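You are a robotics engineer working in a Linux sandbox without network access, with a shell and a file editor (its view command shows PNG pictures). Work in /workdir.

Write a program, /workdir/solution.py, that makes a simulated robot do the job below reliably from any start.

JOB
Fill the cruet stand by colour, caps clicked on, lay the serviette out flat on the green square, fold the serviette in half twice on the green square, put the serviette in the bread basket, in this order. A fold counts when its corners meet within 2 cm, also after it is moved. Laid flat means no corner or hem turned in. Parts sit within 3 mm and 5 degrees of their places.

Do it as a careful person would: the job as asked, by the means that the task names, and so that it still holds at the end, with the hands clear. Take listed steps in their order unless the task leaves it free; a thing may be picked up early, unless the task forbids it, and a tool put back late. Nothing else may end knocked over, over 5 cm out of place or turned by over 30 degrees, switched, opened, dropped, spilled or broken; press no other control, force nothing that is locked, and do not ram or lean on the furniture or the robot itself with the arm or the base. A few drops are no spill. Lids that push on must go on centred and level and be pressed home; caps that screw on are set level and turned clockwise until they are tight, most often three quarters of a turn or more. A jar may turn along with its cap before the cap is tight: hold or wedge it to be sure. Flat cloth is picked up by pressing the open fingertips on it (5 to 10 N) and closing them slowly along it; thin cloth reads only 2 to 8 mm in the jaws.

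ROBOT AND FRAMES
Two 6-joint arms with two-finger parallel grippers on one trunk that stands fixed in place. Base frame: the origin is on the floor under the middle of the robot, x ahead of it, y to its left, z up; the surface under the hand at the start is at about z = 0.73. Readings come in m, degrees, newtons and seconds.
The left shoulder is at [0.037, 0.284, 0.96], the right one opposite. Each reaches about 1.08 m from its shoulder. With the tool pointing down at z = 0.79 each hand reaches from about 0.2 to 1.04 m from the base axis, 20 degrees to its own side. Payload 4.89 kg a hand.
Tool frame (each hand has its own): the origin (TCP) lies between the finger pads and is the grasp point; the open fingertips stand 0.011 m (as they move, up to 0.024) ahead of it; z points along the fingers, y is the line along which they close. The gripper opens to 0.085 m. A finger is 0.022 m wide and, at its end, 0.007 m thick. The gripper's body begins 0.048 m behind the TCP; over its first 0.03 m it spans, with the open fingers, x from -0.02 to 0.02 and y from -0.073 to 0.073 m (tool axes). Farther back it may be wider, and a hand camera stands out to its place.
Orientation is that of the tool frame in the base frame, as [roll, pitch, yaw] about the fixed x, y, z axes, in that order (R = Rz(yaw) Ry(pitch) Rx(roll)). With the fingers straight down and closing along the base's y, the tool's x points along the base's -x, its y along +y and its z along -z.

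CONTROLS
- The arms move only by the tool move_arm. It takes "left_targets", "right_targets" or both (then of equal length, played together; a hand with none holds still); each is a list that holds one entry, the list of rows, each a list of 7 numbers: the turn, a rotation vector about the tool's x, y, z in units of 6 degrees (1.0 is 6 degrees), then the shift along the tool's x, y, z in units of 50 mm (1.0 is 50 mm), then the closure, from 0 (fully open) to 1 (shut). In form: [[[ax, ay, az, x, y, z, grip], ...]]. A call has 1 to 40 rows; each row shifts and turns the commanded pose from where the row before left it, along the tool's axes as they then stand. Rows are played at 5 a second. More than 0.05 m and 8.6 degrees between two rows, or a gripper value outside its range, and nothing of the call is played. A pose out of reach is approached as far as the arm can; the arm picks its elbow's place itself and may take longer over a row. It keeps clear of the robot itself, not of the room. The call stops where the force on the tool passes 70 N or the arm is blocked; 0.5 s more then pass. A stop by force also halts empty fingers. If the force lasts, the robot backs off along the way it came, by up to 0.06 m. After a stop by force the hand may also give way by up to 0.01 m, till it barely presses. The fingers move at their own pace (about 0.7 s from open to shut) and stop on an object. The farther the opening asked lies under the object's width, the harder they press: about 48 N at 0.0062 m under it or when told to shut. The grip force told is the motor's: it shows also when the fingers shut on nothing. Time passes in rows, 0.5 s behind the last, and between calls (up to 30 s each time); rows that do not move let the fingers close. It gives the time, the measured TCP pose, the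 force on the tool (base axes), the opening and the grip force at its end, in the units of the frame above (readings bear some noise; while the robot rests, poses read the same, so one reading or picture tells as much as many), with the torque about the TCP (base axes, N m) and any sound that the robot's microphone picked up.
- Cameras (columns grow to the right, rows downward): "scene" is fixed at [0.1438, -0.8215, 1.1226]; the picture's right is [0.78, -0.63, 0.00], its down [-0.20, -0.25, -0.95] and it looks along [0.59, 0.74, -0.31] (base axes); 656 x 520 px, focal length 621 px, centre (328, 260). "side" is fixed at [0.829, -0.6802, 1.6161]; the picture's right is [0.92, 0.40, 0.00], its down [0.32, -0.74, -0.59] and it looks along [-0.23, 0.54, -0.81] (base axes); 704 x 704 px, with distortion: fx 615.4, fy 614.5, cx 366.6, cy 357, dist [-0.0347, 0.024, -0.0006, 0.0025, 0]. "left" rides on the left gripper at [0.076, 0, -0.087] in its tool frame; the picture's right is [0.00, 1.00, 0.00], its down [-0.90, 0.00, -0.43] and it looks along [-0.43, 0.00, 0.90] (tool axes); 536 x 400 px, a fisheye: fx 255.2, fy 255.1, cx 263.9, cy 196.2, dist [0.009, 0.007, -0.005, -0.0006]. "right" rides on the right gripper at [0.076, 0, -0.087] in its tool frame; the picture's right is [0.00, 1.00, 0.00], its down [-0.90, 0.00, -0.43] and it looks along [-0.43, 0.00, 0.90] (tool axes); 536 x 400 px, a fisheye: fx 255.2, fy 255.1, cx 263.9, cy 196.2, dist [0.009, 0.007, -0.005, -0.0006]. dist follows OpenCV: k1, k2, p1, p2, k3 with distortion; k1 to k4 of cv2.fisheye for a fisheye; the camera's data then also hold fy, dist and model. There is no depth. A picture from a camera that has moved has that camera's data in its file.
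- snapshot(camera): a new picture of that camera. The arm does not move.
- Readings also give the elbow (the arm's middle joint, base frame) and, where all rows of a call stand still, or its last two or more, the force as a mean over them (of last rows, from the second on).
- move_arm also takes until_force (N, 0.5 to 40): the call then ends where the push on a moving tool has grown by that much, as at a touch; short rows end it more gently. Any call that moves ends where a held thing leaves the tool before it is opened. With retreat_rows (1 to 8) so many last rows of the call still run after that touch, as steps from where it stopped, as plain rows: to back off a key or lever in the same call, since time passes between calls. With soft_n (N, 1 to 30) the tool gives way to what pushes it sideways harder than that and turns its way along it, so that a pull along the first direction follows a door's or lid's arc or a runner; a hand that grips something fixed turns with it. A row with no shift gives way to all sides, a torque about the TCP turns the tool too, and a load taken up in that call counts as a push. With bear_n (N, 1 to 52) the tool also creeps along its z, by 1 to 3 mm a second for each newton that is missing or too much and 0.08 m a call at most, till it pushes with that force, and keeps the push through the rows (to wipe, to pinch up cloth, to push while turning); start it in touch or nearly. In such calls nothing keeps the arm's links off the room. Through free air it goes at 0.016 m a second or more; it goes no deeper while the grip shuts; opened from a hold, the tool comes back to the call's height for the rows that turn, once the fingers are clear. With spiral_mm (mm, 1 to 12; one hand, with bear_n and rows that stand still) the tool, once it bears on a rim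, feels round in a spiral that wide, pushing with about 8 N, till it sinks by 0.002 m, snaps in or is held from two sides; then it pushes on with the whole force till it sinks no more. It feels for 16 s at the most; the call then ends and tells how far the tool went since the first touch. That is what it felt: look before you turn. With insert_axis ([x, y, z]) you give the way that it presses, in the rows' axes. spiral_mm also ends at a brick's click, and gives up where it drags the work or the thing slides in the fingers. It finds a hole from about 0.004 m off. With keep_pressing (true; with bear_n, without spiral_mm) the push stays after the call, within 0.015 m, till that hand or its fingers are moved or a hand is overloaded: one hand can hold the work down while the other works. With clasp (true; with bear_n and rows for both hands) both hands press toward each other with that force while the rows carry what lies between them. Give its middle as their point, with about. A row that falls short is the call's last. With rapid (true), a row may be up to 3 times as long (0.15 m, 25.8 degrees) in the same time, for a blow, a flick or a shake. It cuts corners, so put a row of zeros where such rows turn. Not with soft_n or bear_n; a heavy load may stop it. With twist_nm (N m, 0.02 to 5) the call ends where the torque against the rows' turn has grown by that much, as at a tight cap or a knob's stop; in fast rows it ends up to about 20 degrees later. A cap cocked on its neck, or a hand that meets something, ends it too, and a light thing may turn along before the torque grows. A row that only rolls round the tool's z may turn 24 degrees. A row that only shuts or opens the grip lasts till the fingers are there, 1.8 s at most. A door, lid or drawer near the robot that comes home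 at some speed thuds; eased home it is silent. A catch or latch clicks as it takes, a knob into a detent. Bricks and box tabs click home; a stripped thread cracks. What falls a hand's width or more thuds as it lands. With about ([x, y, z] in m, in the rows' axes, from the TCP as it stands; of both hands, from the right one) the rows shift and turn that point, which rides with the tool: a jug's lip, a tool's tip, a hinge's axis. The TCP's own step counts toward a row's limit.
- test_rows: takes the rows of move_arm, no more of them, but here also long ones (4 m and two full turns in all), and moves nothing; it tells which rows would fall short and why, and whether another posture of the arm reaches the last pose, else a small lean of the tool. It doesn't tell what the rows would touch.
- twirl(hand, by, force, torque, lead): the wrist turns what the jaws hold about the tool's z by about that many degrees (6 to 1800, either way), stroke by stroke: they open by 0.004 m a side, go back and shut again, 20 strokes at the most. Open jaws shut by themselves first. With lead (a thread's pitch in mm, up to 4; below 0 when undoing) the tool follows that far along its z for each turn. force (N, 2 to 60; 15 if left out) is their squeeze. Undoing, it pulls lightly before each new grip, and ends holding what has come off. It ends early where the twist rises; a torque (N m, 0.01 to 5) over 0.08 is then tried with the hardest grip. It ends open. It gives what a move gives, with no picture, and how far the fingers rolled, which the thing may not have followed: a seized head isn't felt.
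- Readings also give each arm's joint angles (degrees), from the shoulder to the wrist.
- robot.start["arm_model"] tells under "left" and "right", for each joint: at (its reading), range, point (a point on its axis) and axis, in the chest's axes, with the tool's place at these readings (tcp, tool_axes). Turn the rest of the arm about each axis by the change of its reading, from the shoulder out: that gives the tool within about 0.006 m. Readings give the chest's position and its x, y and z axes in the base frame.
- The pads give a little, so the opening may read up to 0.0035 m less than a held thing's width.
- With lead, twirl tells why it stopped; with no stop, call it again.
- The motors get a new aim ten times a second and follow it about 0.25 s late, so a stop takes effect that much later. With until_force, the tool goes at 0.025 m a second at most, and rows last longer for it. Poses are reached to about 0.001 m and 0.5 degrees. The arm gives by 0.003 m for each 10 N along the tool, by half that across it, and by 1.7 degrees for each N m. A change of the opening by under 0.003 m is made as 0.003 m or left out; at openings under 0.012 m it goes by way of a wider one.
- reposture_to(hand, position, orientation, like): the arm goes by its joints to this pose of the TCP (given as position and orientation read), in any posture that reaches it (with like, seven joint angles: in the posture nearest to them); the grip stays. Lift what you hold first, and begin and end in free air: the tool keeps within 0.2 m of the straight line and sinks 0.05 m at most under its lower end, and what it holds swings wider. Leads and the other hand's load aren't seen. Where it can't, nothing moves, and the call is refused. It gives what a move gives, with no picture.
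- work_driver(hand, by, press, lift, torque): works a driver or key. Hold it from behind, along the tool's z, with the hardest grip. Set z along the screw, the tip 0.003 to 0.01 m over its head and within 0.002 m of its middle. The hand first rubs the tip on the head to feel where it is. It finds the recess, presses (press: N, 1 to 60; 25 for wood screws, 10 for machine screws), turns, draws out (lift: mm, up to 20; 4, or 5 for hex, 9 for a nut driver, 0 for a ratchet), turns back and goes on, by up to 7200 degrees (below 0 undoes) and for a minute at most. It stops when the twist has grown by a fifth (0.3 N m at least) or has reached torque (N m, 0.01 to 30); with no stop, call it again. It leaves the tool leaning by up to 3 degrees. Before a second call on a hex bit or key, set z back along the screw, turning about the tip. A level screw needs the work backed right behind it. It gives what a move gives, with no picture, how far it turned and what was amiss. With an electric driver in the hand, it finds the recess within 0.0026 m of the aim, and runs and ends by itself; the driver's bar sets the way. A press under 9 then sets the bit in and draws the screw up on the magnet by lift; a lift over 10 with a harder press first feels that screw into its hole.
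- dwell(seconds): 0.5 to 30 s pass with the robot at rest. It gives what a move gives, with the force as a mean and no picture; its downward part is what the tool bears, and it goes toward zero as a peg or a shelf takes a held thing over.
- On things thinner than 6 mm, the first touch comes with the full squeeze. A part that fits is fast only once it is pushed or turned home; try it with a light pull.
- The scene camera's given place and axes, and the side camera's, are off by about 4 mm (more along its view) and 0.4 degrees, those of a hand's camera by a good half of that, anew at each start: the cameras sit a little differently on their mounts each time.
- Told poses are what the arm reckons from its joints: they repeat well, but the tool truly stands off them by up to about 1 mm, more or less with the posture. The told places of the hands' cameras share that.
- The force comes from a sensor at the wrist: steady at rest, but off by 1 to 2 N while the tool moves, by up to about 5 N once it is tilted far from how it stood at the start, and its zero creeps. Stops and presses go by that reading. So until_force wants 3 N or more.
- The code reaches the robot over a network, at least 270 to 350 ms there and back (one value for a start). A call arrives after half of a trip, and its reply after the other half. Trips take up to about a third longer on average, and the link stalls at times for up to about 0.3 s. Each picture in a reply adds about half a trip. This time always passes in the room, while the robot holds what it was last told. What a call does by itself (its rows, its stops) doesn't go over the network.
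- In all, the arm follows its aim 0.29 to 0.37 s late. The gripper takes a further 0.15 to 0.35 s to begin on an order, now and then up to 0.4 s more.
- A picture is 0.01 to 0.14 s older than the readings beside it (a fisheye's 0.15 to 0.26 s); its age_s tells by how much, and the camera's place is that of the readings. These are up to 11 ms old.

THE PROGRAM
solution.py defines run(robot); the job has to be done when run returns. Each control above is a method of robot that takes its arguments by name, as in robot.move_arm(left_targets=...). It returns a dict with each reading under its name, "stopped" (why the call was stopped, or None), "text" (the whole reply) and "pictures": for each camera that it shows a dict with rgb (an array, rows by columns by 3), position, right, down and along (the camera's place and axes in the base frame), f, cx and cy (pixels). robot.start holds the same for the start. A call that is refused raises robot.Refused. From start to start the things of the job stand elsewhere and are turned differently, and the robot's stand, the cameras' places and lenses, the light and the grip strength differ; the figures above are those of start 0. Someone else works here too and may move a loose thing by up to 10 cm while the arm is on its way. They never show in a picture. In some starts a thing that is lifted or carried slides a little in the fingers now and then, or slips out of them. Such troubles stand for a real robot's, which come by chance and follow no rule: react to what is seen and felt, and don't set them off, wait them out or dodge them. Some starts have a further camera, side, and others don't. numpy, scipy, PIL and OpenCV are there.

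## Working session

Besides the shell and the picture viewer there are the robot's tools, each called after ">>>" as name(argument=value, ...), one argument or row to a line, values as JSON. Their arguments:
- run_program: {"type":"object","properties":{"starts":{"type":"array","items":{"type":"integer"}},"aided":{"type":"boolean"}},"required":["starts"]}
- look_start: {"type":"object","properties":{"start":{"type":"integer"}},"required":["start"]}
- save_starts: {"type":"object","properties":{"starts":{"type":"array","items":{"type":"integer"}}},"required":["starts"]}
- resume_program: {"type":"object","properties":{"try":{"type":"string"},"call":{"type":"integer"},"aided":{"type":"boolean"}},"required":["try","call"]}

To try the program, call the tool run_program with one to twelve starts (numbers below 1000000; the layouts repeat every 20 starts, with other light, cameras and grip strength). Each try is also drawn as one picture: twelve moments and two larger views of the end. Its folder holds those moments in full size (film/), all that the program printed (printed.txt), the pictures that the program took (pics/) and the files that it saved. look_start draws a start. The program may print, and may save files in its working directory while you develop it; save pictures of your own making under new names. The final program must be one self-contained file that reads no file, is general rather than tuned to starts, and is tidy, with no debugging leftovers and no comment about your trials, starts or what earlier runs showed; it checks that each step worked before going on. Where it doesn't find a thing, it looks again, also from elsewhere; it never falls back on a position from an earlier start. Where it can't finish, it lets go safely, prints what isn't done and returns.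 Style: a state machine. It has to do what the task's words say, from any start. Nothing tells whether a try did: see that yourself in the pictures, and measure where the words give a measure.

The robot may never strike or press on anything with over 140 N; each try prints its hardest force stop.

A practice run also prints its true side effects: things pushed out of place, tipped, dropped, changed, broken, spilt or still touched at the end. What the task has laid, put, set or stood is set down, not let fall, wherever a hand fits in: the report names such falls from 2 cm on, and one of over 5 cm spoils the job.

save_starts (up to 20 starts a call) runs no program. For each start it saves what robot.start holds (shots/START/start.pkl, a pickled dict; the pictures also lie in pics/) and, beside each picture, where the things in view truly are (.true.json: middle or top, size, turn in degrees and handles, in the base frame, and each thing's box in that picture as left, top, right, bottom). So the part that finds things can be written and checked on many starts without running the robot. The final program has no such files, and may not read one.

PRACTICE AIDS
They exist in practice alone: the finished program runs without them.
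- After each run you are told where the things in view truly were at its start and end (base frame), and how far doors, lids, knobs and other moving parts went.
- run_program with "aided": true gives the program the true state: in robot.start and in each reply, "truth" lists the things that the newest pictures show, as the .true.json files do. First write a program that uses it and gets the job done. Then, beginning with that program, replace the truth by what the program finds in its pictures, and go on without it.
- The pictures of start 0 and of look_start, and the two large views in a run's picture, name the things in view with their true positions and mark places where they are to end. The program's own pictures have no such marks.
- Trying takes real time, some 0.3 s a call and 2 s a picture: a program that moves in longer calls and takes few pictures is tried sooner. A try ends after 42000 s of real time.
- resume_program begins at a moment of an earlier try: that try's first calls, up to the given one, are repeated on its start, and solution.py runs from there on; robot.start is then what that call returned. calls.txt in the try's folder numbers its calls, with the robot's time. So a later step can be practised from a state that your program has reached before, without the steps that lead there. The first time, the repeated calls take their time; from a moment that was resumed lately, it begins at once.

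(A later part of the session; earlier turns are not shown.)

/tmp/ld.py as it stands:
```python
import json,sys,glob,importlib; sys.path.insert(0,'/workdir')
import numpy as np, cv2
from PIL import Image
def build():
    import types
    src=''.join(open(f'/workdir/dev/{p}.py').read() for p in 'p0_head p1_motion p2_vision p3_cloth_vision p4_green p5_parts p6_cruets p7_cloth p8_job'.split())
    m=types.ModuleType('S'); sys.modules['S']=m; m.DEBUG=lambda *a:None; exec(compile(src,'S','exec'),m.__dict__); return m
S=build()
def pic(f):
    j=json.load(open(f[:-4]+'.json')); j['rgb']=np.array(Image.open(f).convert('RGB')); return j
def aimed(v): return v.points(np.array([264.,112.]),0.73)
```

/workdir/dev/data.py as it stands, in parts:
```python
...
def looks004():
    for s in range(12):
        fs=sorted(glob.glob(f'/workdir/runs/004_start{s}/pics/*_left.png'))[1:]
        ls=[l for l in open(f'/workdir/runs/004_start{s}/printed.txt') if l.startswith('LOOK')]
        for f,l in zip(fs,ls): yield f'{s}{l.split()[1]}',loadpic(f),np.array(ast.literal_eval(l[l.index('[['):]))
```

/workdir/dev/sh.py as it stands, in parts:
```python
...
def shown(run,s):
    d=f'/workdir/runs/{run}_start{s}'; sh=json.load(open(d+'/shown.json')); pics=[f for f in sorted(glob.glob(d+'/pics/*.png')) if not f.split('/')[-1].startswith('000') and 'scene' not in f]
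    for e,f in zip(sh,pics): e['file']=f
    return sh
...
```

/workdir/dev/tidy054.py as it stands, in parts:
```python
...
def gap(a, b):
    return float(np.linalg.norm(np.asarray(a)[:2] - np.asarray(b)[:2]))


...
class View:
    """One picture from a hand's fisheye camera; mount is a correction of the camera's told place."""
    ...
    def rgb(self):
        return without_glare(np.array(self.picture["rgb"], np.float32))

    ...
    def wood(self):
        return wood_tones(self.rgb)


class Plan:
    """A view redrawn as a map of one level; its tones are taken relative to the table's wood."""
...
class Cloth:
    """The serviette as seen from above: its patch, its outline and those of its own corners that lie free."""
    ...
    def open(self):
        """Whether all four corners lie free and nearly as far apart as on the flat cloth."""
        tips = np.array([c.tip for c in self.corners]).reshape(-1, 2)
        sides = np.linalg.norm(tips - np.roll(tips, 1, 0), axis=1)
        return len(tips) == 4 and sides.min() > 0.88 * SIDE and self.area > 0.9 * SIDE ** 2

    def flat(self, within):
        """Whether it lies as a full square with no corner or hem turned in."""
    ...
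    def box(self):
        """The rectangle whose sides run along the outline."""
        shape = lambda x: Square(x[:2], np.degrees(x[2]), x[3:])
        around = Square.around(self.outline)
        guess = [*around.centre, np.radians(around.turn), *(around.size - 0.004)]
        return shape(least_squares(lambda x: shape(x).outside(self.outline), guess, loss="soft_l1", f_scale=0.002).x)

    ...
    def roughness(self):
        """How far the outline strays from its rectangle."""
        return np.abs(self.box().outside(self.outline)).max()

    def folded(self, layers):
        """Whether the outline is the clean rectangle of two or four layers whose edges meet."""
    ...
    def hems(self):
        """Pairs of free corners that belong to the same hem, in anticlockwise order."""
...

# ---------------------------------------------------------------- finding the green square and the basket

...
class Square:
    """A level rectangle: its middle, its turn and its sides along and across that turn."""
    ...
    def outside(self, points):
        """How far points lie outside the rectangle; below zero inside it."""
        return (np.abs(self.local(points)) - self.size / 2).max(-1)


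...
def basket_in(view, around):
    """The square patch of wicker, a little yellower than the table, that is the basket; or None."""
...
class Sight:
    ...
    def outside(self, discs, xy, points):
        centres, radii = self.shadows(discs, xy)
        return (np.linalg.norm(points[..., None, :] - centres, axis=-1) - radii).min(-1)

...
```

```bash
cd /workdir; cat > /tmp/film.py <<'E'
from ld import *
import os
run,s,sc,cols=sys.argv[1],sys.argv[2],float(sys.argv[3]),int(sys.argv[4]); lo,hi=(int(sys.argv[5]),int(sys.argv[6])) if len(sys.argv)>5 else (0,9999)
d=f'/workdir/runs/{run}_start{s}'
T={}
for f in glob.glob(f'/workdir/shots/{int(s)%20}/pics/*.true.json'):
    j=json.load(open(f)); j=j if isinstance(j,list) else j.get('things',j)
    for t in j: T[t['name']]=t
G=np.array(T['green square']['top'][:2]); tiles=[]
fs=sorted(glob.glob(d+'/pics/*_left.png')+glob.glob(d+'/pics/*_right.png'),key=lambda f:int(os.path.basename(f).split('_')[0]))
for f in fs:
    n=int(os.path.basename(f).split('_')[0])
    if not lo<=n<=hi: continue
    v=S.View(pic(f)); h=v.eye[2]-0.73
    if h<0.3 or n<14: continue
    xy=aimed(v); pl=S.Plan(v,xy,0.32); c=S.Cloth(pl,pl.xy[...,0]>G[0]-0.224)
    if 'right' in f and (not c.found or S.gap(c.centre,xy)>0.1): continue
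    t=pl.rgb.clip(0,255).astype(np.uint8).copy(); px=lambda q:tuple(map(int,((np.asarray(q)[:2]-pl.origin)/pl.cell)[::-1].round()))
    if c.found:
        cs,_=cv2.findContours(c.mask.astype(np.uint8),cv2.RETR_EXTERNAL,cv2.CHAIN_APPROX_NONE); cv2.drawContours(t,cs,-1,(255,0,0),1)
        for k in c.corners: cv2.circle(t,px(k.tip),9,(0,0,0),2)
        b=c.box(); o=b.outside(c.outline)
        print(n,f[-8:-4],'A%.4f'%c.area,len(c.corners),len(list(c.hems())),'open',int(c.open),'flat',int(c.flat(0.008)),'f2',int(c.folded(2)),'f4',int(c.folded(4)),'box',b.size.round(3),round(b.turn),round(o.min(),3),round(o.max(),3),(b.centre-G).round(3),'lvl %.2f'%v.wood[2])
    t=t[100:540,100:540].copy(); cv2.putText(t,str(n),(5,428),0,1.6,(0,0,255),4); tiles.append(cv2.resize(t,None,fx=sc,fy=sc,interpolation=cv2.INTER_AREA))
while len(tiles)%cols: tiles.append(np.zeros_like(tiles[0]))
Image.fromarray(np.vstack([np.hstack(tiles[i:i+cols]) for i in range(0,len(tiles),cols)])).save(f'/tmp/f{s}.png')
E
cd /tmp; python film.py 054 240 0.4 10 150 9999 > f240.txt & python film.py 054 241 0.4 10 150 9999 > f241.txt; wait; cat f240.txt
```

```text
199 left A0.0240 1 0 open 0 flat 0 f2 0 f4 0 box [0.106 0.224] 34 -0.021 0.038 [-0.001 -0.326] lvl 4.98
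201 left A0.0238 2 1 open 0 flat 0 f2 0 f4 0 box [0.11  0.216] 37 -0.025 0.037 [-0.    -0.331] lvl 5.01
209 left A0.0268 2 1 open 0 flat 0 f2 0 f4 0 box [0.111 0.233] 22 -0.02 0.036 [-0.016 -0.098] lvl 5.10
211 left A0.0271 2 1 open 0 flat 0 f2 0 f4 0 box [0.112 0.233] 22 -0.022 0.037 [-0.015 -0.101] lvl 4.96
219 left A0.0434 2 1 open 0 flat 0 f2 0 f4 0 box [0.232 0.201] -22 -0.046 0.02 [ 0.045 -0.033] lvl 5.04
221 left A0.0441 2 1 open 0 flat 0 f2 0 f4 0 box [0.234 0.203] -22 -0.045 0.021 [ 0.044 -0.031] lvl 5.05
223 left A0.0432 2 1 open 0 flat 0 f2 0 f4 0 box [0.23  0.205] -23 -0.05 0.02 [ 0.047 -0.032] lvl 5.04
231 left A0.0634 1 0 open 0 flat 0 f2 0 f4 0 box [0.259 0.271] -35 -0.069 0.026 [ 0.007 -0.142] lvl 4.98
233 left A0.0640 2 1 open 0 flat 0 f2 0 f4 0 box [0.261 0.271] -36 -0.069 0.026 [ 0.006 -0.142] lvl 5.10
235 left A0.0640 2 1 open 0 flat 0 f2 0 f4 0 box [0.26 0.27] -36 -0.067 0.028 [ 0.008 -0.142] lvl 4.96
253 left A0.0869 4 4 open 1 flat 1 f2 0 f4 0 box [0.293 0.295] -2 -0.006 0.004 [-0.016 -0.138] lvl 5.12
268 left A0.0878 4 4 open 1 flat 1 f2 0 f4 0 box [0.294 0.297] 8 -0.004 0.004 [ 0.018 -0.02 ] lvl 4.97
291 left A0.0778 3 2 open 0 flat 0 f2 0 f4 0 box [0.263 0.294] 0 -0.003 0.003 [-0.092 -0.003] lvl 4.99
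306 left A0.0445 4 3 open 0 flat 0 f2 1 f4 0 box [0.148 0.298] 0 -0.005 0.004 [-0.032 -0.006] lvl 4.99
354 left A0.0448 4 4 open 0 flat 0 f2 1 f4 0 box [0.299 0.148] 14 -0.003 0.003 [-0.042 -0.019] lvl 5.11
363 left A0.0398 4 4 open 0 flat 0 f2 0 f4 0 box [0.266 0.148] 2 -0.003 0.004 [-0.09  -0.012] lvl 4.96
378 left A0.0232 1 0 open 0 flat 0 f2 0 f4 1 box [0.151 0.152] 1 -0.004 0.004 [-0.032 -0.009] lvl 5.12
392 left A0.0186 1 0 open 0 flat 0 f2 0 f4 0 box [0.123 0.15 ] -4 -0.006 0.005 [-0.162 -0.008] lvl 5.07
406 ight A0.0238 1 0 open 0 flat 0 f2 0 f4 0 box [0.154 0.152] 16 -0.003 0.01 [ 0.17 -0.66] lvl 5.00
418 left A0.0306 1 0 open 0 flat 0 f2 0 f4 0 box [0.125 0.252] 8 -0.027 0.04 [ 0.043 -0.131] lvl 5.03
420 left A0.0307 0 0 open 0 flat 0 f2 0 f4 0 box [0.126 0.252] 8 -0.028 0.039 [ 0.042 -0.134] lvl 5.02
427 left A0.0313 0 0 open 0 flat 0 f2 0 f4 0 box [0.124 0.258] 23 -0.028 0.041 [-0.07   0.002] lvl 5.03
434 left A0.0316 0 0 open 0 flat 0 f2 0 f4 0 box [0.125 0.26 ] 23 -0.03 0.042 [ 0.04  -0.199] lvl 5.07
442 left A0.0314 0 0 open 0 flat 0 f2 0 f4 0 box [0.123 0.261] 29 -0.029 0.042 [-0.065  0.016] lvl 5.05
449 left A0.0317 0 0 open 0 flat 0 f2 0 f4 0 box [0.126 0.261] 29 -0.03 0.041 [ 0.054 -0.192] lvl 5.07
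456 left A0.0322 0 0 open 0 flat 0 f2 0 f4 0 box [0.122 0.271] 20 -0.028 0.043 [0.094 0.038] lvl 5.01
464 left A0.0358 1 0 open 0 flat 0 f2 0 f4 0 box [0.16  0.247] -2 -0.05 0.023 [-0.019 -0.14 ] lvl 5.06
466 left A0.0357 1 0 open 0 flat 0 f2 0 f4 0 box [0.159 0.249] -1 -0.049 0.024 [-0.019 -0.142] lvl 5.05
473 left A0.0355 0 0 open 0 flat 0 f2 0 f4 0 box [0.164 0.238] -39 -0.053 0.023 [0.078 0.031] lvl 4.97
475 left A0.0356 0 0 open 0 flat 0 f2 0 f4 0 box [0.163 0.24 ] -39 -0.054 0.023 [0.078 0.031] lvl 5.03
482 left A0.0374 1 0 open 0 flat 0 f2 0 f4 0 box [0.134 0.29 ] -25 -0.032 0.041 [-0.022 -0.176] lvl 4.96
484 left A0.0374 1 0 open 0 flat 0 f2 0 f4 0 box [0.135 0.289] -25 -0.032 0.041 [-0.022 -0.178] lvl 5.01
492 left A0.0414 1 0 open 0 flat 0 f2 0 f4 0 box [0.129 0.342] -9 -0.046 0.034 [-0.001 -0.017] lvl 5.02
494 left A0.0410 1 0 open 0 flat 0 f2 0 f4 0 box [0.13  0.336] -10 -0.047 0.032 [-0.001 -0.018] lvl 4.97
501 left A0.0417 1 0 open 0 flat 0 f2 0 f4 0 box [0.129 0.341] -1 -0.045 0.036 [ 0.115 -0.157] lvl 4.93
503 left A0.0414 1 0 open 0 flat 0 f2 0 f4 0 box [0.13  0.337] -2 -0.047 0.035 [ 0.115 -0.158] lvl 5.04
520 left A0.0454 1 0 open 0 flat 0 f2 0 f4 0 box [0.215 0.228] 12 -0.048 0.021 [-0.015 -0.118] lvl 5.01
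522 left A0.0462 1 0 open 0 flat 0 f2 0 f4 0 box [0.215 0.233] 12 -0.048 0.02 [-0.014 -0.12 ] lvl 5.06
529 left A0.0566 2 0 open 0 flat 0 f2 0 f4 0 box [0.232 0.262] -9 -0.049 0.039 [0.081 0.002] lvl 5.01
531 left A0.0576 1 0 open 0 flat 0 f2 0 f4 0 box [0.214 0.285] 11 -0.04 0.022 [0.094 0.008] lvl 5.03
539 left A0.0577 1 0 open 0 flat 0 f2 0 f4 0 box [0.255 0.254] 19 -0.065 0.038 [ 0.031 -0.02 ] lvl 5.05
541 left A0.0582 1 0 open 0 flat 0 f2 0 f4 0 box [0.255 0.256] 19 -0.064 0.038 [ 0.031 -0.021] lvl 5.00
543 left A0.0592 1 0 open 0 flat 0 f2 0 f4 0 box [0.255 0.259] 18 -0.064 0.039 [ 0.032 -0.024] lvl 5.04
560 left A0.0618 1 0 open 0 flat 0 f2 0 f4 0 box [0.259 0.27 ] -29 -0.07 0.028 [-0.062 -0.116] lvl 5.05
562 left A0.0617 1 0 open 0 flat 0 f2 0 f4 0 box [0.259 0.27 ] -29 -0.07 0.027 [-0.061 -0.116] lvl 4.97
569 left A0.0623 1 0 open 0 flat 0 f2 0 f4 0 box [0.266 0.267] -45 -0.073 0.028 [-0.058 -0.039] lvl 5.11
571 left A0.0621 1 0 open 0 flat 0 f2 0 f4 0 box [0.267 0.268] 45 -0.074 0.028 [-0.058 -0.04 ] lvl 5.03
578 left A0.0620 1 0 open 0 flat 0 f2 0 f4 0 box [0.258 0.274] 47 -0.075 0.023 [ 0.097 -0.2  ] lvl 5.00
580 left A0.0620 1 0 open 0 flat 0 f2 0 f4 0 box [0.261 0.274] 47 -0.075 0.022 [ 0.097 -0.201] lvl 5.08
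588 left A0.0625 1 0 open 0 flat 0 f2 0 f4 0 box [0.273 0.261] -24 -0.075 0.024 [-0.002 -0.02 ] lvl 5.08
590 left A0.0633 1 0 open 0 flat 0 f2 0 f4 0 box [0.272 0.266] -24 -0.076 0.025 [-0.002 -0.024] lvl 5.08
597 left A0.0629 1 0 open 0 flat 0 f2 0 f4 0 box [0.274 0.263] -16 -0.077 0.025 [-0.023 -0.005] lvl 5.10
599 left A0.0637 1 0 open 0 flat 0 f2 0 f4 0 box [0.273 0.268] -16 -0.077 0.026 [-0.024 -0.008] lvl 5.00
606 left A0.0624 1 0 open 0 flat 0 f2 0 f4 0 box [0.27  0.265] -33 -0.076 0.024 [-0.016 -0.137] lvl 5.00
608 left A0.0624 1 0 open 0 flat 0 f2 0 f4 0 box [0.27  0.266] -33 -0.075 0.024 [-0.016 -0.139] lvl 5.03
625 left A0.0353 0 0 open 0 flat 0 f2 0 f4 0 box [0.259 0.145] -8 -0.037 0.018 [-0.013 -0.136] lvl 5.03
632 left A0.0369 2 0 open 0 flat 0 f2 0 f4 0 box [0.266 0.146] 20 -0.038 0.018 [0.074 0.058] lvl 4.95
634 left A0.0377 2 0 open 0 flat 0 f2 0 f4 0 box [0.266 0.15 ] 20 -0.038 0.018 [0.074 0.054] lvl 4.97
652 left A0.0410 1 0 open 0 flat 0 f2 0 f4 0 box [0.269 0.156] -2 -0.031 0.023 [ 0.005 -0.113] lvl 4.99
654 left A0.0418 1 0 open 0 flat 0 f2 0 f4 0 box [0.27  0.159] -2 -0.033 0.022 [ 0.006 -0.114] lvl 5.02
668 left A0.0423 1 0 open 0 flat 0 f2 0 f4 0 box [0.265 0.165] 1 -0.027 0.026 [ 0.003 -0.108] lvl 5.03
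670 left A0.0433 0 0 open 0 flat 0 f2 0 f4 0 box [0.266 0.168] 2 -0.029 0.026 [ 0.004 -0.11 ] lvl 5.11
680 left A0.0747 3 2 open 0 flat 0 f2 0 f4 0 box [0.27  0.289] 7 -0.042 0.019 [0.068 0.005] lvl 4.96
682 left A0.0750 2 0 open 0 flat 0 f2 0 f4 0 box [0.27 0.29] 7 -0.042 0.019 [0.068 0.004] lvl 5.03
697 left A0.0721 3 2 open 0 flat 0 f2 0 f4 0 box [0.265 0.283] 12 -0.039 0.013 [ 0.063 -0.   ] lvl 5.05
699 left A0.0726 3 2 open 0 flat 0 f2 0 f4 0 box [0.266 0.284] 13 -0.039 0.013 [ 0.064 -0.002] lvl 5.06
716 left A0.0850 3 1 open 0 flat 0 f2 0 f4 0 box [0.289 0.295] 1 -0.013 0.004 [-0.006 -0.087] lvl 5.05
729 left A0.0863 4 4 open 1 flat 1 f2 0 f4 0 box [0.295 0.291] -15 -0.01 0.004 [-0.032 -0.101] lvl 4.98
744 left A0.0873 4 4 open 1 flat 1 f2 0 f4 0 box [0.294 0.295] 0 -0.007 0.003 [-0.001  0.   ] lvl 5.00
752 left A0.0782 3 2 open 0 flat 0 f2 0 f4 0 box [0.265 0.294] 1 -0.008 0.003 [-0.091  0.   ] lvl 5.11
767 left A0.0445 3 2 open 0 flat 0 f2 1 f4 0 box [0.148 0.299] 0 -0.005 0.004 [-0.032  0.003] lvl 5.09
776 left A0.0447 3 2 open 0 flat 0 f2 1 f4 0 box [0.3   0.148] 14 -0.005 0.004 [-0.043 -0.018] lvl 5.04
784 left A0.0391 2 1 open 0 flat 0 f2 0 f4 0 box [0.264 0.147] 0 -0.005 0.002 [-0.091 -0.018] lvl 5.04
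799 left A0.0232 4 4 open 0 flat 0 f2 0 f4 1 box [0.151 0.151] 1 -0.003 0.002 [-0.033 -0.016] lvl 4.97
812 left A0.0183 3 2 open 0 flat 0 f2 0 f4 0 box [0.122 0.149] -6 -0.007 0.006 [-0.163 -0.016] lvl 4.98
825 ight A0.0237 3 2 open 0 flat 0 f2 0 f4 0 box [0.153 0.153] 18 -0.002 0.016 [ 0.164 -0.662] lvl 4.94
837 left A0.0234 0 0 open 0 flat 0 f2 0 f4 0 box [0.13  0.192] 3 -0.027 0.012 [ 0.015 -0.087] lvl 5.08
839 left A0.0234 1 0 open 0 flat 0 f2 0 f4 0 box [0.13  0.191] 5 -0.028 0.012 [ 0.015 -0.088] lvl 5.11
841 left A0.0234 2 1 open 0 flat 0 f2 0 f4 0 box [0.132 0.19 ] 6 -0.03 0.012 [ 0.015 -0.09 ] lvl 5.04
848 left A0.0230 1 0 open 0 flat 0 f2 0 f4 0 box [0.129 0.189] 20 -0.029 0.014 [ 0.134 -0.235] lvl 5.01
850 left A0.0232 2 1 open 0 flat 0 f2 0 f4 0 box [0.131 0.188] 21 -0.029 0.014 [ 0.134 -0.237] lvl 5.06
857 left A0.0257 1 0 open 0 flat 0 f2 0 f4 0 box [0.134 0.208] 24 -0.036 0.014 [ 0.085 -0.019] lvl 5.07
859 left A0.0263 2 1 open 0 flat 0 f2 0 f4 0 box [0.137 0.207] 24 -0.036 0.015 [ 0.084 -0.021] lvl 5.06
866 left A0.0273 2 0 open 0 flat 0 f2 0 f4 0 box [0.147 0.21 ] 1 -0.048 0.016 [0.12  0.006] lvl 5.00
868 left A0.0275 3 1 open 0 flat 0 f2 0 f4 0 box [0.148 0.21 ] 1 -0.048 0.016 [0.119 0.005] lvl 5.03
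876 left A0.0278 3 1 open 0 flat 0 f2 0 f4 0 box [0.148 0.21 ] -14 -0.044 0.016 [-0.061 -0.116] lvl 5.04
878 left A0.0277 2 0 open 0 flat 0 f2 0 f4 0 box [0.148 0.209] -14 -0.045 0.016 [-0.06  -0.118] lvl 5.05
885 left A0.0301 2 1 open 0 flat 0 f2 0 f4 0 box [0.235 0.143] 23 -0.047 0.017 [0.08  0.048] lvl 4.98
887 left A0.0301 2 1 open 0 flat 0 f2 0 f4 0 box [0.233 0.144] 22 -0.049 0.015 [0.081 0.047] lvl 5.06
894 left A0.0294 2 1 open 0 flat 0 f2 0 f4 0 box [0.215 0.15 ] -22 -0.046 0.019 [ 0.117 -0.144] lvl 5.05
896 left A0.0292 2 1 open 0 flat 0 f2 0 f4 0 box [0.21  0.151] -24 -0.046 0.022 [ 0.119 -0.146] lvl 5.05
903 left A0.0294 3 1 open 0 flat 0 f2 0 f4 0 box [0.15  0.216] 39 -0.047 0.019 [-0.016  0.014] lvl 5.06
905 left A0.0295 3 1 open 0 flat 0 f2 0 f4 0 box [0.151 0.216] 39 -0.047 0.019 [-0.015  0.013] lvl 5.03
922 left A0.0395 3 2 open 0 flat 0 f2 0 f4 0 box [0.29  0.141] 3 -0.023 0.016 [-0.009 -0.149] lvl 5.06
924 left A0.0390 4 2 open 0 flat 0 f2 0 f4 0 box [0.29 0.14] 2 -0.025 0.016 [-0.008 -0.151] lvl 5.03
946 left A0.0373 2 1 open 0 flat 0 f2 0 f4 0 box [0.274 0.143] -5 -0.03 0.03 [-0.011 -0.151] lvl 5.07
949 left A0.0386 3 2 open 0 flat 0 f2 0 f4 0 box [0.284 0.14 ] -4 -0.026 0.022 [-0.015 -0.155] lvl 5.07
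958 left A0.0388 3 2 open 0 flat 0 f2 0 f4 0 box [0.277 0.146] -4 -0.036 0.023 [-0.012  0.083] lvl 5.03
960 left A0.0381 3 2 open 0 flat 0 f2 0 f4 0 box [0.277 0.144] -4 -0.035 0.024 [-0.012  0.081] lvl 4.96
977 left A0.0790 4 4 open 0 flat 0 f2 0 f4 0 box [0.286 0.281] 0 -0.029 0.013 [-0.006 -0.141] lvl 5.06
992 left A0.0857 4 4 open 1 flat 1 f2 0 f4 0 box [0.295 0.289] 22 -0.005 0.004 [-0.03  -0.151] lvl 4.99
994 left A0.0857 4 4 open 1 flat 1 f2 0 f4 0 box [0.295 0.289] 22 -0.005 0.004 [-0.03  -0.151] lvl 5.02
1005 left A0.0856 4 3 open 1 flat 0 f2 0 f4 0 box [0.293 0.292] 14 -0.013 0.004 [ 0.038 -0.031] lvl 5.03
1007 left A0.0857 4 4 open 1 flat 1 f2 0 f4 0 box [0.293 0.292] 14 -0.006 0.005 [ 0.038 -0.03 ] lvl 5.05
1017 left A0.0868 4 4 open 1 flat 1 f2 0 f4 0 box [0.294 0.293] 0 -0.005 0.007 [-0.005 -0.001] lvl 5.08
1025 left A0.0774 4 4 open 0 flat 0 f2 0 f4 0 box [0.262 0.293] 0 -0.004 0.003 [-0.092  0.001] lvl 5.03
1039 left A0.0413 3 2 open 0 flat 0 f2 0 f4 0 box [0.136 0.298] -2 -0.003 0.008 [-0.027  0.001] lvl 5.09
1041 left A0.0415 3 2 open 0 flat 0 f2 0 f4 0 box [0.136 0.299] -2 -0.005 0.01 [-0.027 -0.002] lvl 5.05
1048 left A0.0417 3 2 open 0 flat 0 f2 0 f4 0 box [0.137 0.3  ] 2 -0.003 0.006 [ 0.067 -0.182] lvl 5.00
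1050 left A0.0419 3 2 open 0 flat 0 f2 0 f4 0 box [0.137 0.3  ] 2 -0.005 0.007 [ 0.067 -0.183] lvl 5.05
1058 left A0.0414 3 2 open 0 flat 0 f2 0 f4 0 box [0.135 0.3  ] 13 -0.003 0.009 [0.039 0.017] lvl 5.15
1060 left A0.0417 3 2 open 0 flat 0 f2 0 f4 0 box [0.136 0.301] 13 -0.004 0.008 [0.039 0.015] lvl 5.00
1067 left A0.0414 3 2 open 0 flat 0 f2 0 f4 0 box [0.135 0.301] -1 -0.003 0.006 [ 0.07  -0.188] lvl 5.06
1069 left A0.0416 3 2 open 0 flat 0 f2 0 f4 0 box [0.136 0.301] -1 -0.003 0.009 [ 0.07 -0.19] lvl 4.97
1085 left A0.0827 3 2 open 0 flat 0 f2 0 f4 0 box [0.294 0.286] -1 -0.028 0.011 [-0.012 -0.128] lvl 5.07
1098 left A0.0876 4 4 open 1 flat 1 f2 0 f4 0 box [0.296 0.294] -16 -0.005 0.002 [-0.026 -0.106] lvl 5.09
1113 left A0.0879 4 4 open 1 flat 1 f2 0 f4 0 box [0.294 0.297] 2 -0.002 0.004 [ 0.002 -0.003] lvl 5.08
1121 left A0.0784 2 1 open 0 flat 0 f2 0 f4 0 box [0.264 0.295] 0 -0.003 0.002 [-0.092 -0.001] lvl 5.05
1135 left A0.0451 4 4 open 0 flat 0 f2 1 f4 0 box [0.149 0.3  ] 1 -0.003 0.003 [-0.031 -0.   ] lvl 4.93
1144 left A0.0453 4 4 open 0 flat 0 f2 1 f4 0 box [0.301 0.149] 13 -0.003 0.002 [-0.042 -0.018] lvl 5.02
```

View /tmp/f240.png

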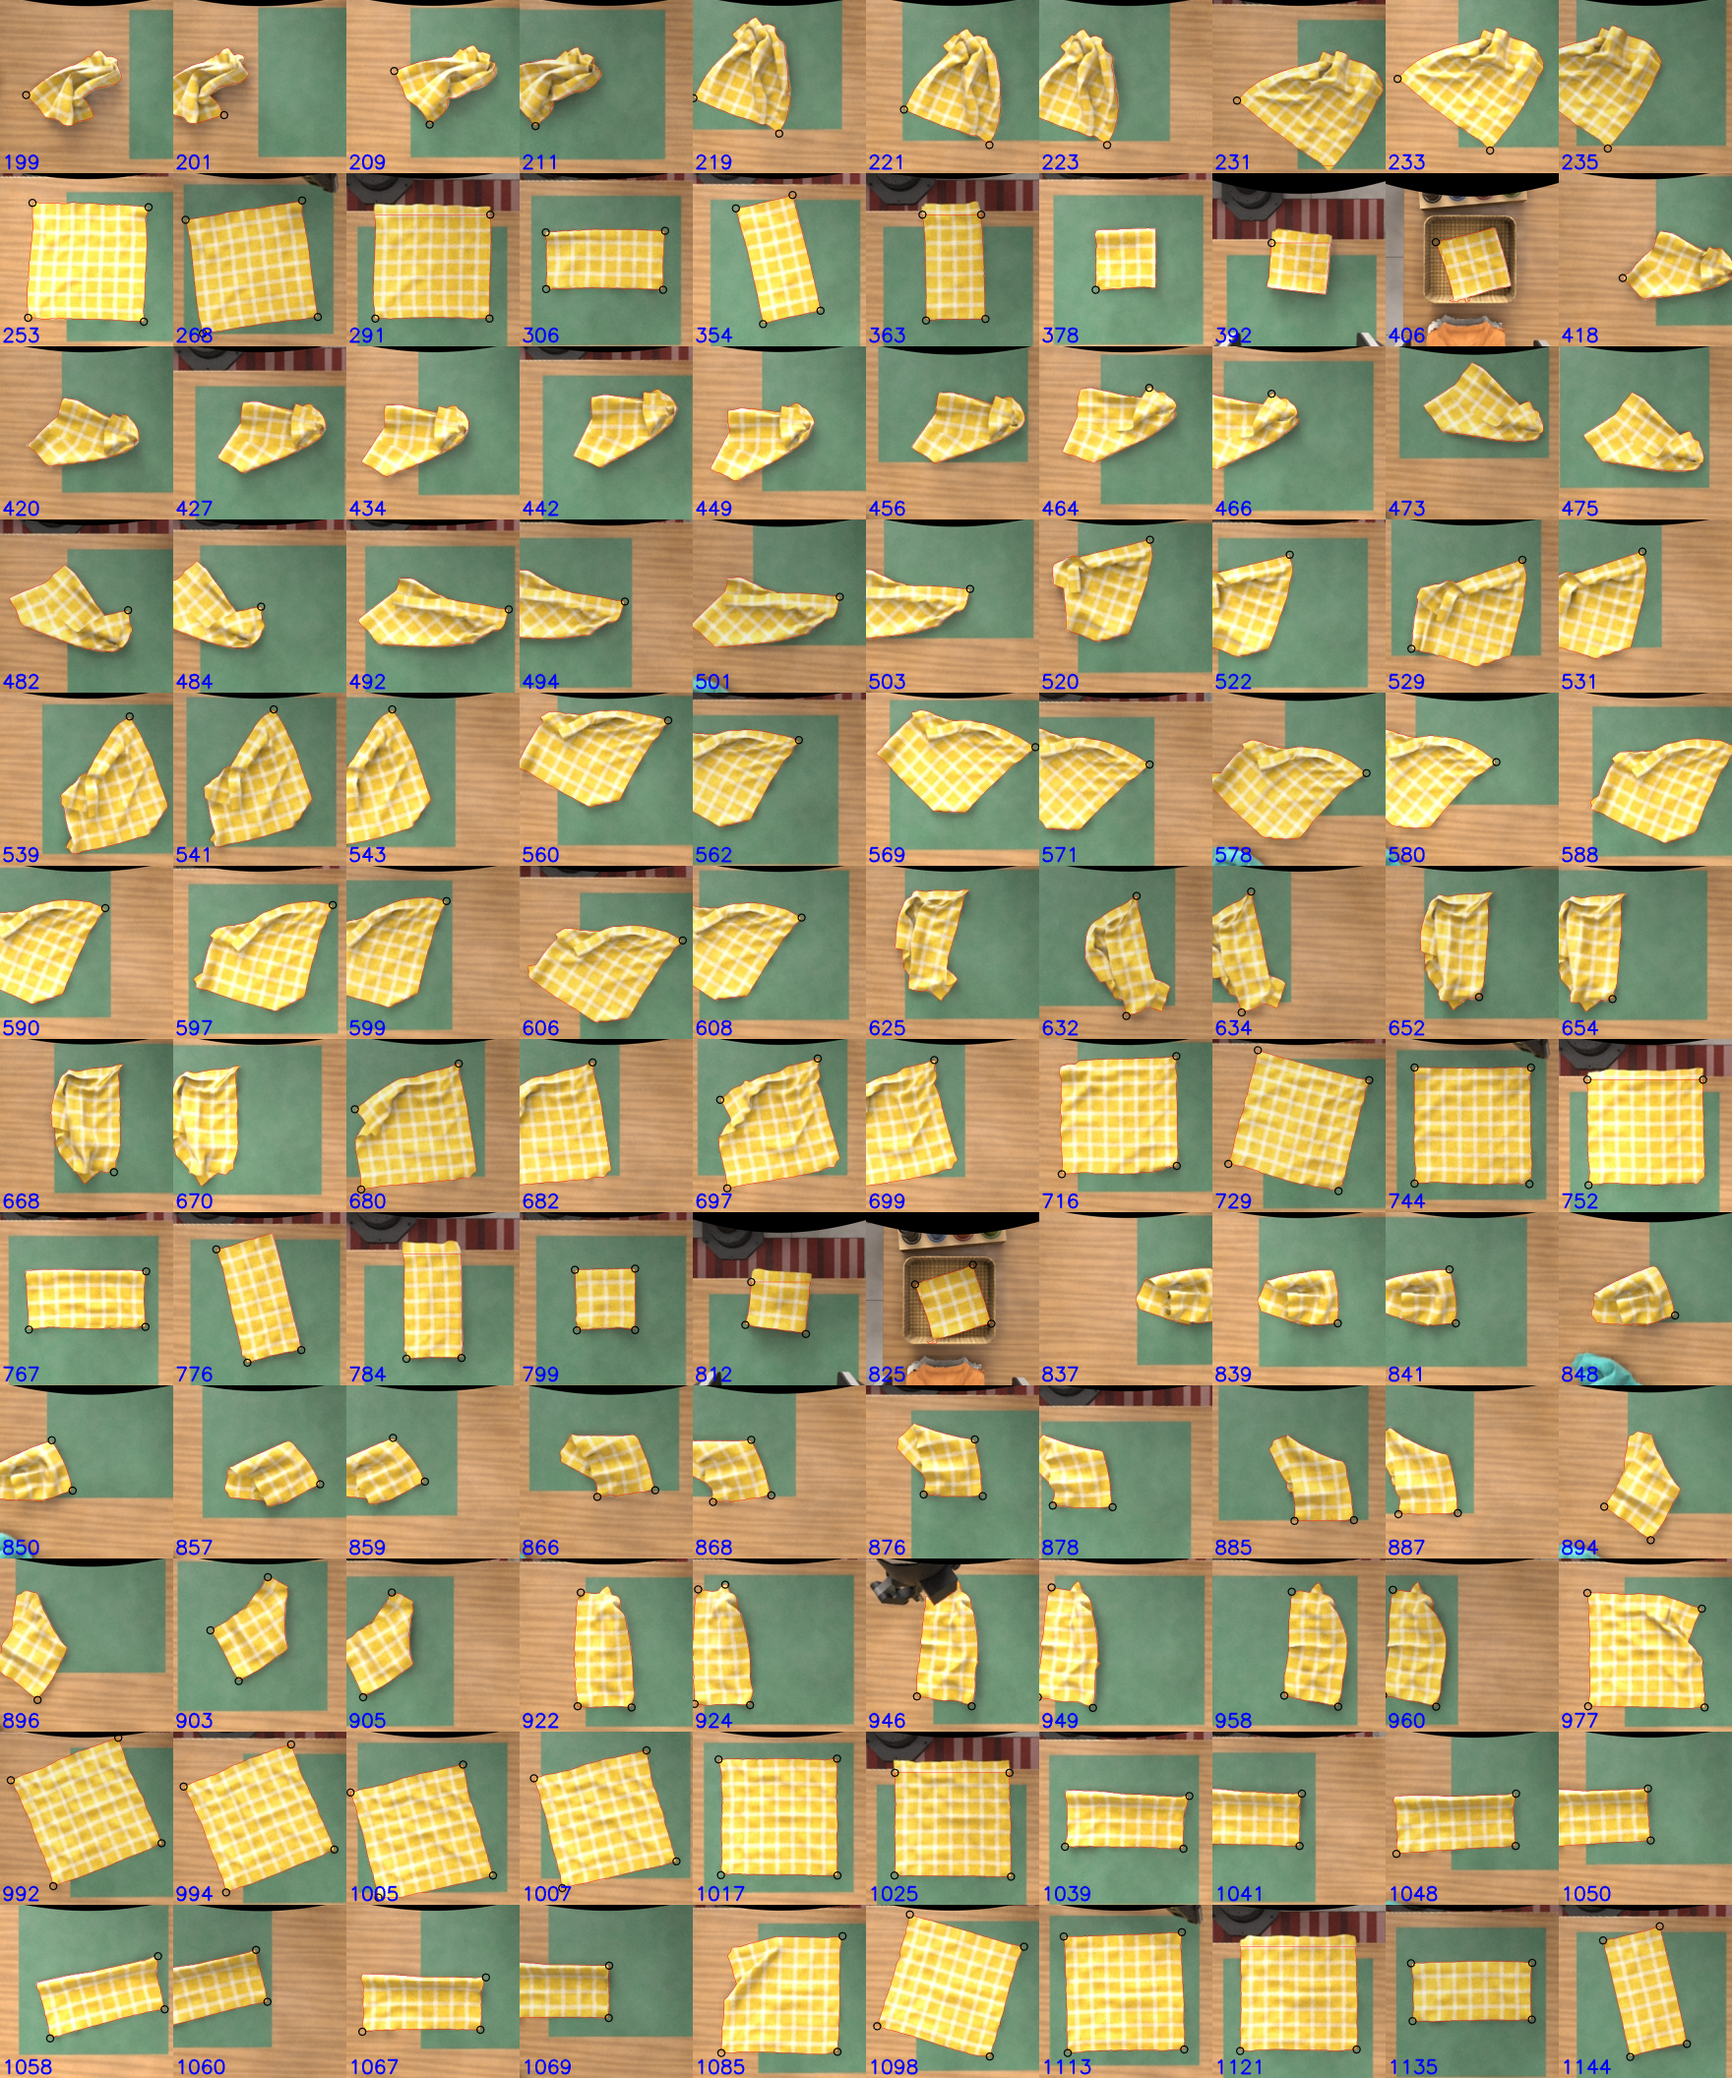

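```bash
cat > /tmp/b240.py <<'E'
from ld import *
import os
d='/workdir/runs/054_start240'; B=np.array([0.853,-0.32]); ims=[]
for f in sorted(glob.glob(d+'/pics/*_right.png'),key=lambda f:int(os.path.basename(f).split('_')[0])):
    n=int(os.path.basename(f).split('_')[0])
    if n<30 and n>0 or 370<n<410 or 795<n<830:
        v=S.View(pic(f)); b=S.basket_in(v,B); print(n,v.eye.round(3),aimed(v).round(3),b and ((b.centre-B).round(3),b.turn))
        if n in (406,825):
            pl=S.Plan(v,aimed(v),0.32); c=S.Cloth(pl,pl.xy[...,0]>0); print('  outside true basket',S.Square(B,0,(0.2,0.2)).outside(c.outline).max(),c.roughness(),c.box().size)
        if n>30: ims.append(Image.open(f).convert('RGB'))
W=Image.new('RGB',(536*3,400*((len(ims)+2)//3)))
for i,m in enumerate(ims): W.paste(m,((i%3)*536,(i//3)*400))
W.save('/tmp/b240.png')
E
cd /tmp; python b240.py; cut -c1-130 f241.txt | awk 'NR%3==0' | head -60
```

```text
25 [ 0.827 -0.305  1.088] [ 0.849 -0.3  ] (array([0.002, 0.002]), 1.5)
27 [ 0.652 -0.27   1.09 ] [ 0.649 -0.27 ] None
381 [ 0.83  -0.321  1.089] [ 0.853 -0.318] (array([0.006, 0.002]), 1.5)
399 [ 0.814 -0.028  1.074] [0.945 0.003] None
406 [ 0.824 -0.322  1.088] [ 0.858 -0.317] None
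  outside true basket 0.012942052396869047 0.010101766319958377 [0.1544452  0.15210965]
802 [ 0.824 -0.32   1.088] [ 0.859 -0.317] (array([0.006, 0.002]), 1.5)
819 [ 0.806 -0.022  1.079] [ 0.916 -0.002] (array([0.002, 0.006]), -1.5)
825 [ 0.83  -0.318  1.089] [ 0.852 -0.314] None
  outside true basket 0.012877120569598305 0.016266494113188285 [0.15295063 0.15320609]
195 left A0.0256 2 0 open 0 flat 0 f2 0 f4 0 box [0.127 0.211] 24 -0.041 0.03 [-0.031 -0.375] lvl 5.28
224 left A0.0282 0 0 open 0 flat 0 f2 0 f4 0 box [0.107 0.289] -13 -0.052 0.022 [-0.005 -0.176] lvl 5.23
247 left A0.0308 1 0 open 0 flat 0 f2 0 f4 0 box [0.11  0.303] 17 -0.05 0.03 [-0.025 -0.06 ] lvl 5.22
259 left A0.0322 1 0 open 0 flat 0 f2 0 f4 0 box [0.114 0.315] 25 -0.049 0.031 [0.116 0.08 ] lvl 5.14
276 left A0.0325 1 0 open 0 flat 0 f2 0 f4 0 box [0.112 0.319] 21 -0.048 0.033 [ 0.127 -0.163] lvl 5.22
288 left A0.0332 1 0 open 0 flat 0 f2 0 f4 0 box [0.115 0.321] 24 -0.049 0.035 [-0.03   0.013] lvl 5.16
305 left A0.0330 1 0 open 0 flat 0 f2 0 f4 0 box [0.111 0.326] 25 -0.047 0.037 [-0.03   0.004] lvl 5.34
316 left A0.0336 1 0 open 0 flat 0 f2 0 f4 0 box [0.116 0.323] 36 -0.048 0.033 [ 0.087 -0.152] lvl 5.22
333 left A0.0330 1 0 open 0 flat 0 f2 0 f4 0 box [0.114 0.323] 22 -0.047 0.033 [ 0.128 -0.127] lvl 5.18
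345 left A0.0338 1 0 open 0 flat 0 f2 0 f4 0 box [0.116 0.325] 28 -0.048 0.034 [-0.005  0.032] lvl 5.18
362 left A0.0334 1 0 open 0 flat 0 f2 0 f4 0 box [0.112 0.327] 27 -0.047 0.037 [-0.024  0.005] lvl 5.19
382 left A0.0334 0 0 open 0 flat 0 f2 0 f4 0 box [0.107 0.319] -9 -0.024 0.016 [ 0.007 -0.042] lvl 5.19
404 left A0.0343 0 0 open 0 flat 0 f2 0 f4 0 box [0.106 0.327] 19 -0.023 0.017 [ 0.067 -0.173] lvl 5.20
426 left A0.0374 0 0 open 0 flat 0 f2 0 f4 0 box [0.121 0.318] -11 -0.027 0.02 [ 0.125 -0.221] lvl 5.16
448 left A0.0401 0 0 open 0 flat 0 f2 0 f4 0 box [0.13  0.316] -14 -0.025 0.015 [-0.062 -0.125] lvl 5.31
470 left A0.0410 0 0 open 0 flat 0 f2 0 f4 0 box [0.133 0.318] -10 -0.025 0.014 [0.11  0.054] lvl 5.10
492 left A0.0429 0 0 open 0 flat 0 f2 0 f4 0 box [0.142 0.315] 19 -0.03 0.018 [-0.037 -0.085] lvl 5.25
513 left A0.0451 0 0 open 0 flat 0 f2 0 f4 0 box [0.152 0.313] 5 -0.03 0.015 [ 0.102 -0.24 ] lvl 5.18
535 left A0.0475 0 0 open 0 flat 0 f2 0 f4 0 box [0.167 0.31 ] -2 -0.037 0.016 [ 0.09  -0.252] lvl 5.21
552 left A0.0502 1 0 open 0 flat 0 f2 0 f4 0 box [0.171 0.314] -25 -0.04 0.029 [-0.008 -0.185] lvl 5.22
577 left A0.0535 1 0 open 0 flat 0 f2 0 f4 0 box [0.282 0.215] 42 -0.067 0.031 [-0.038 -0.019] lvl 5.21
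596 left A0.0524 1 0 open 0 flat 0 f2 0 f4 0 box [0.276 0.214] -20 -0.065 0.029 [ 0.074 -0.186] lvl 5.19
614 left A0.0512 1 0 open 0 flat 0 f2 0 f4 0 box [0.269 0.213] -16 -0.064 0.029 [ 0.075 -0.193] lvl 5.24
646 left A0.0301 0 0 open 0 flat 0 f2 0 f4 0 box [0.133 0.253] 19 -0.051 0.03 [-0.058 -0.204] lvl 5.21
668 left A0.0322 0 0 open 0 flat 0 f2 0 f4 0 box [0.133 0.274] -17 -0.055 0.033 [0.039 0.026] lvl 5.22
688 left A0.0232 0 0 open 0 flat 0 f2 0 f4 0 box [0.125 0.19 ] 36 -0.027 0.016 [ 0.003 -0.012] lvl 5.16
705 left A0.0242 1 0 open 0 flat 0 f2 0 f4 0 box [0.12  0.215] 35 -0.023 0.017 [ 0.006 -0.007] lvl 5.18
716 left A0.0230 1 0 open 0 flat 0 f2 0 f4 0 box [0.116 0.213] 4 -0.033 0.015 [-0.016 -0.207] lvl 5.15
732 left A0.0238 1 0 open 0 flat 0 f2 0 f4 0 box [0.115 0.225] -6 -0.029 0.014 [-0.011 -0.205] lvl 5.15
744 left A0.0239 1 0 open 0 flat 0 f2 0 f4 0 box [0.116 0.221] 8 -0.03 0.015 [-0.095 -0.02 ] lvl 5.28
760 left A0.0239 1 0 open 0 flat 0 f2 0 f4 0 box [0.122 0.206] 25 -0.028 0.017 [-0.087 -0.192] lvl 5.21
777 left A0.0240 1 0 open 0 flat 0 f2 0 f4 0 box [0.12  0.216] -28 -0.037 0.014 [-0.052 -0.231] lvl 5.19
797 left A0.0181 0 0 open 0 flat 0 f2 0 f4 0 box [0.092 0.214] -8 -0.032 0.018 [ 0.131 -0.195] lvl 5.23
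819 left A0.0210 0 0 open 0 flat 0 f2 0 f4 0 box [0.097 0.227] 25 -0.031 0.021 [0.147 0.01 ] lvl 5.15
840 left A0.0217 0 0 open 0 flat 0 f2 0 f4 0 box [0.097 0.235] -17 -0.027 0.021 [ 0.007 -0.158] lvl 5.26
```

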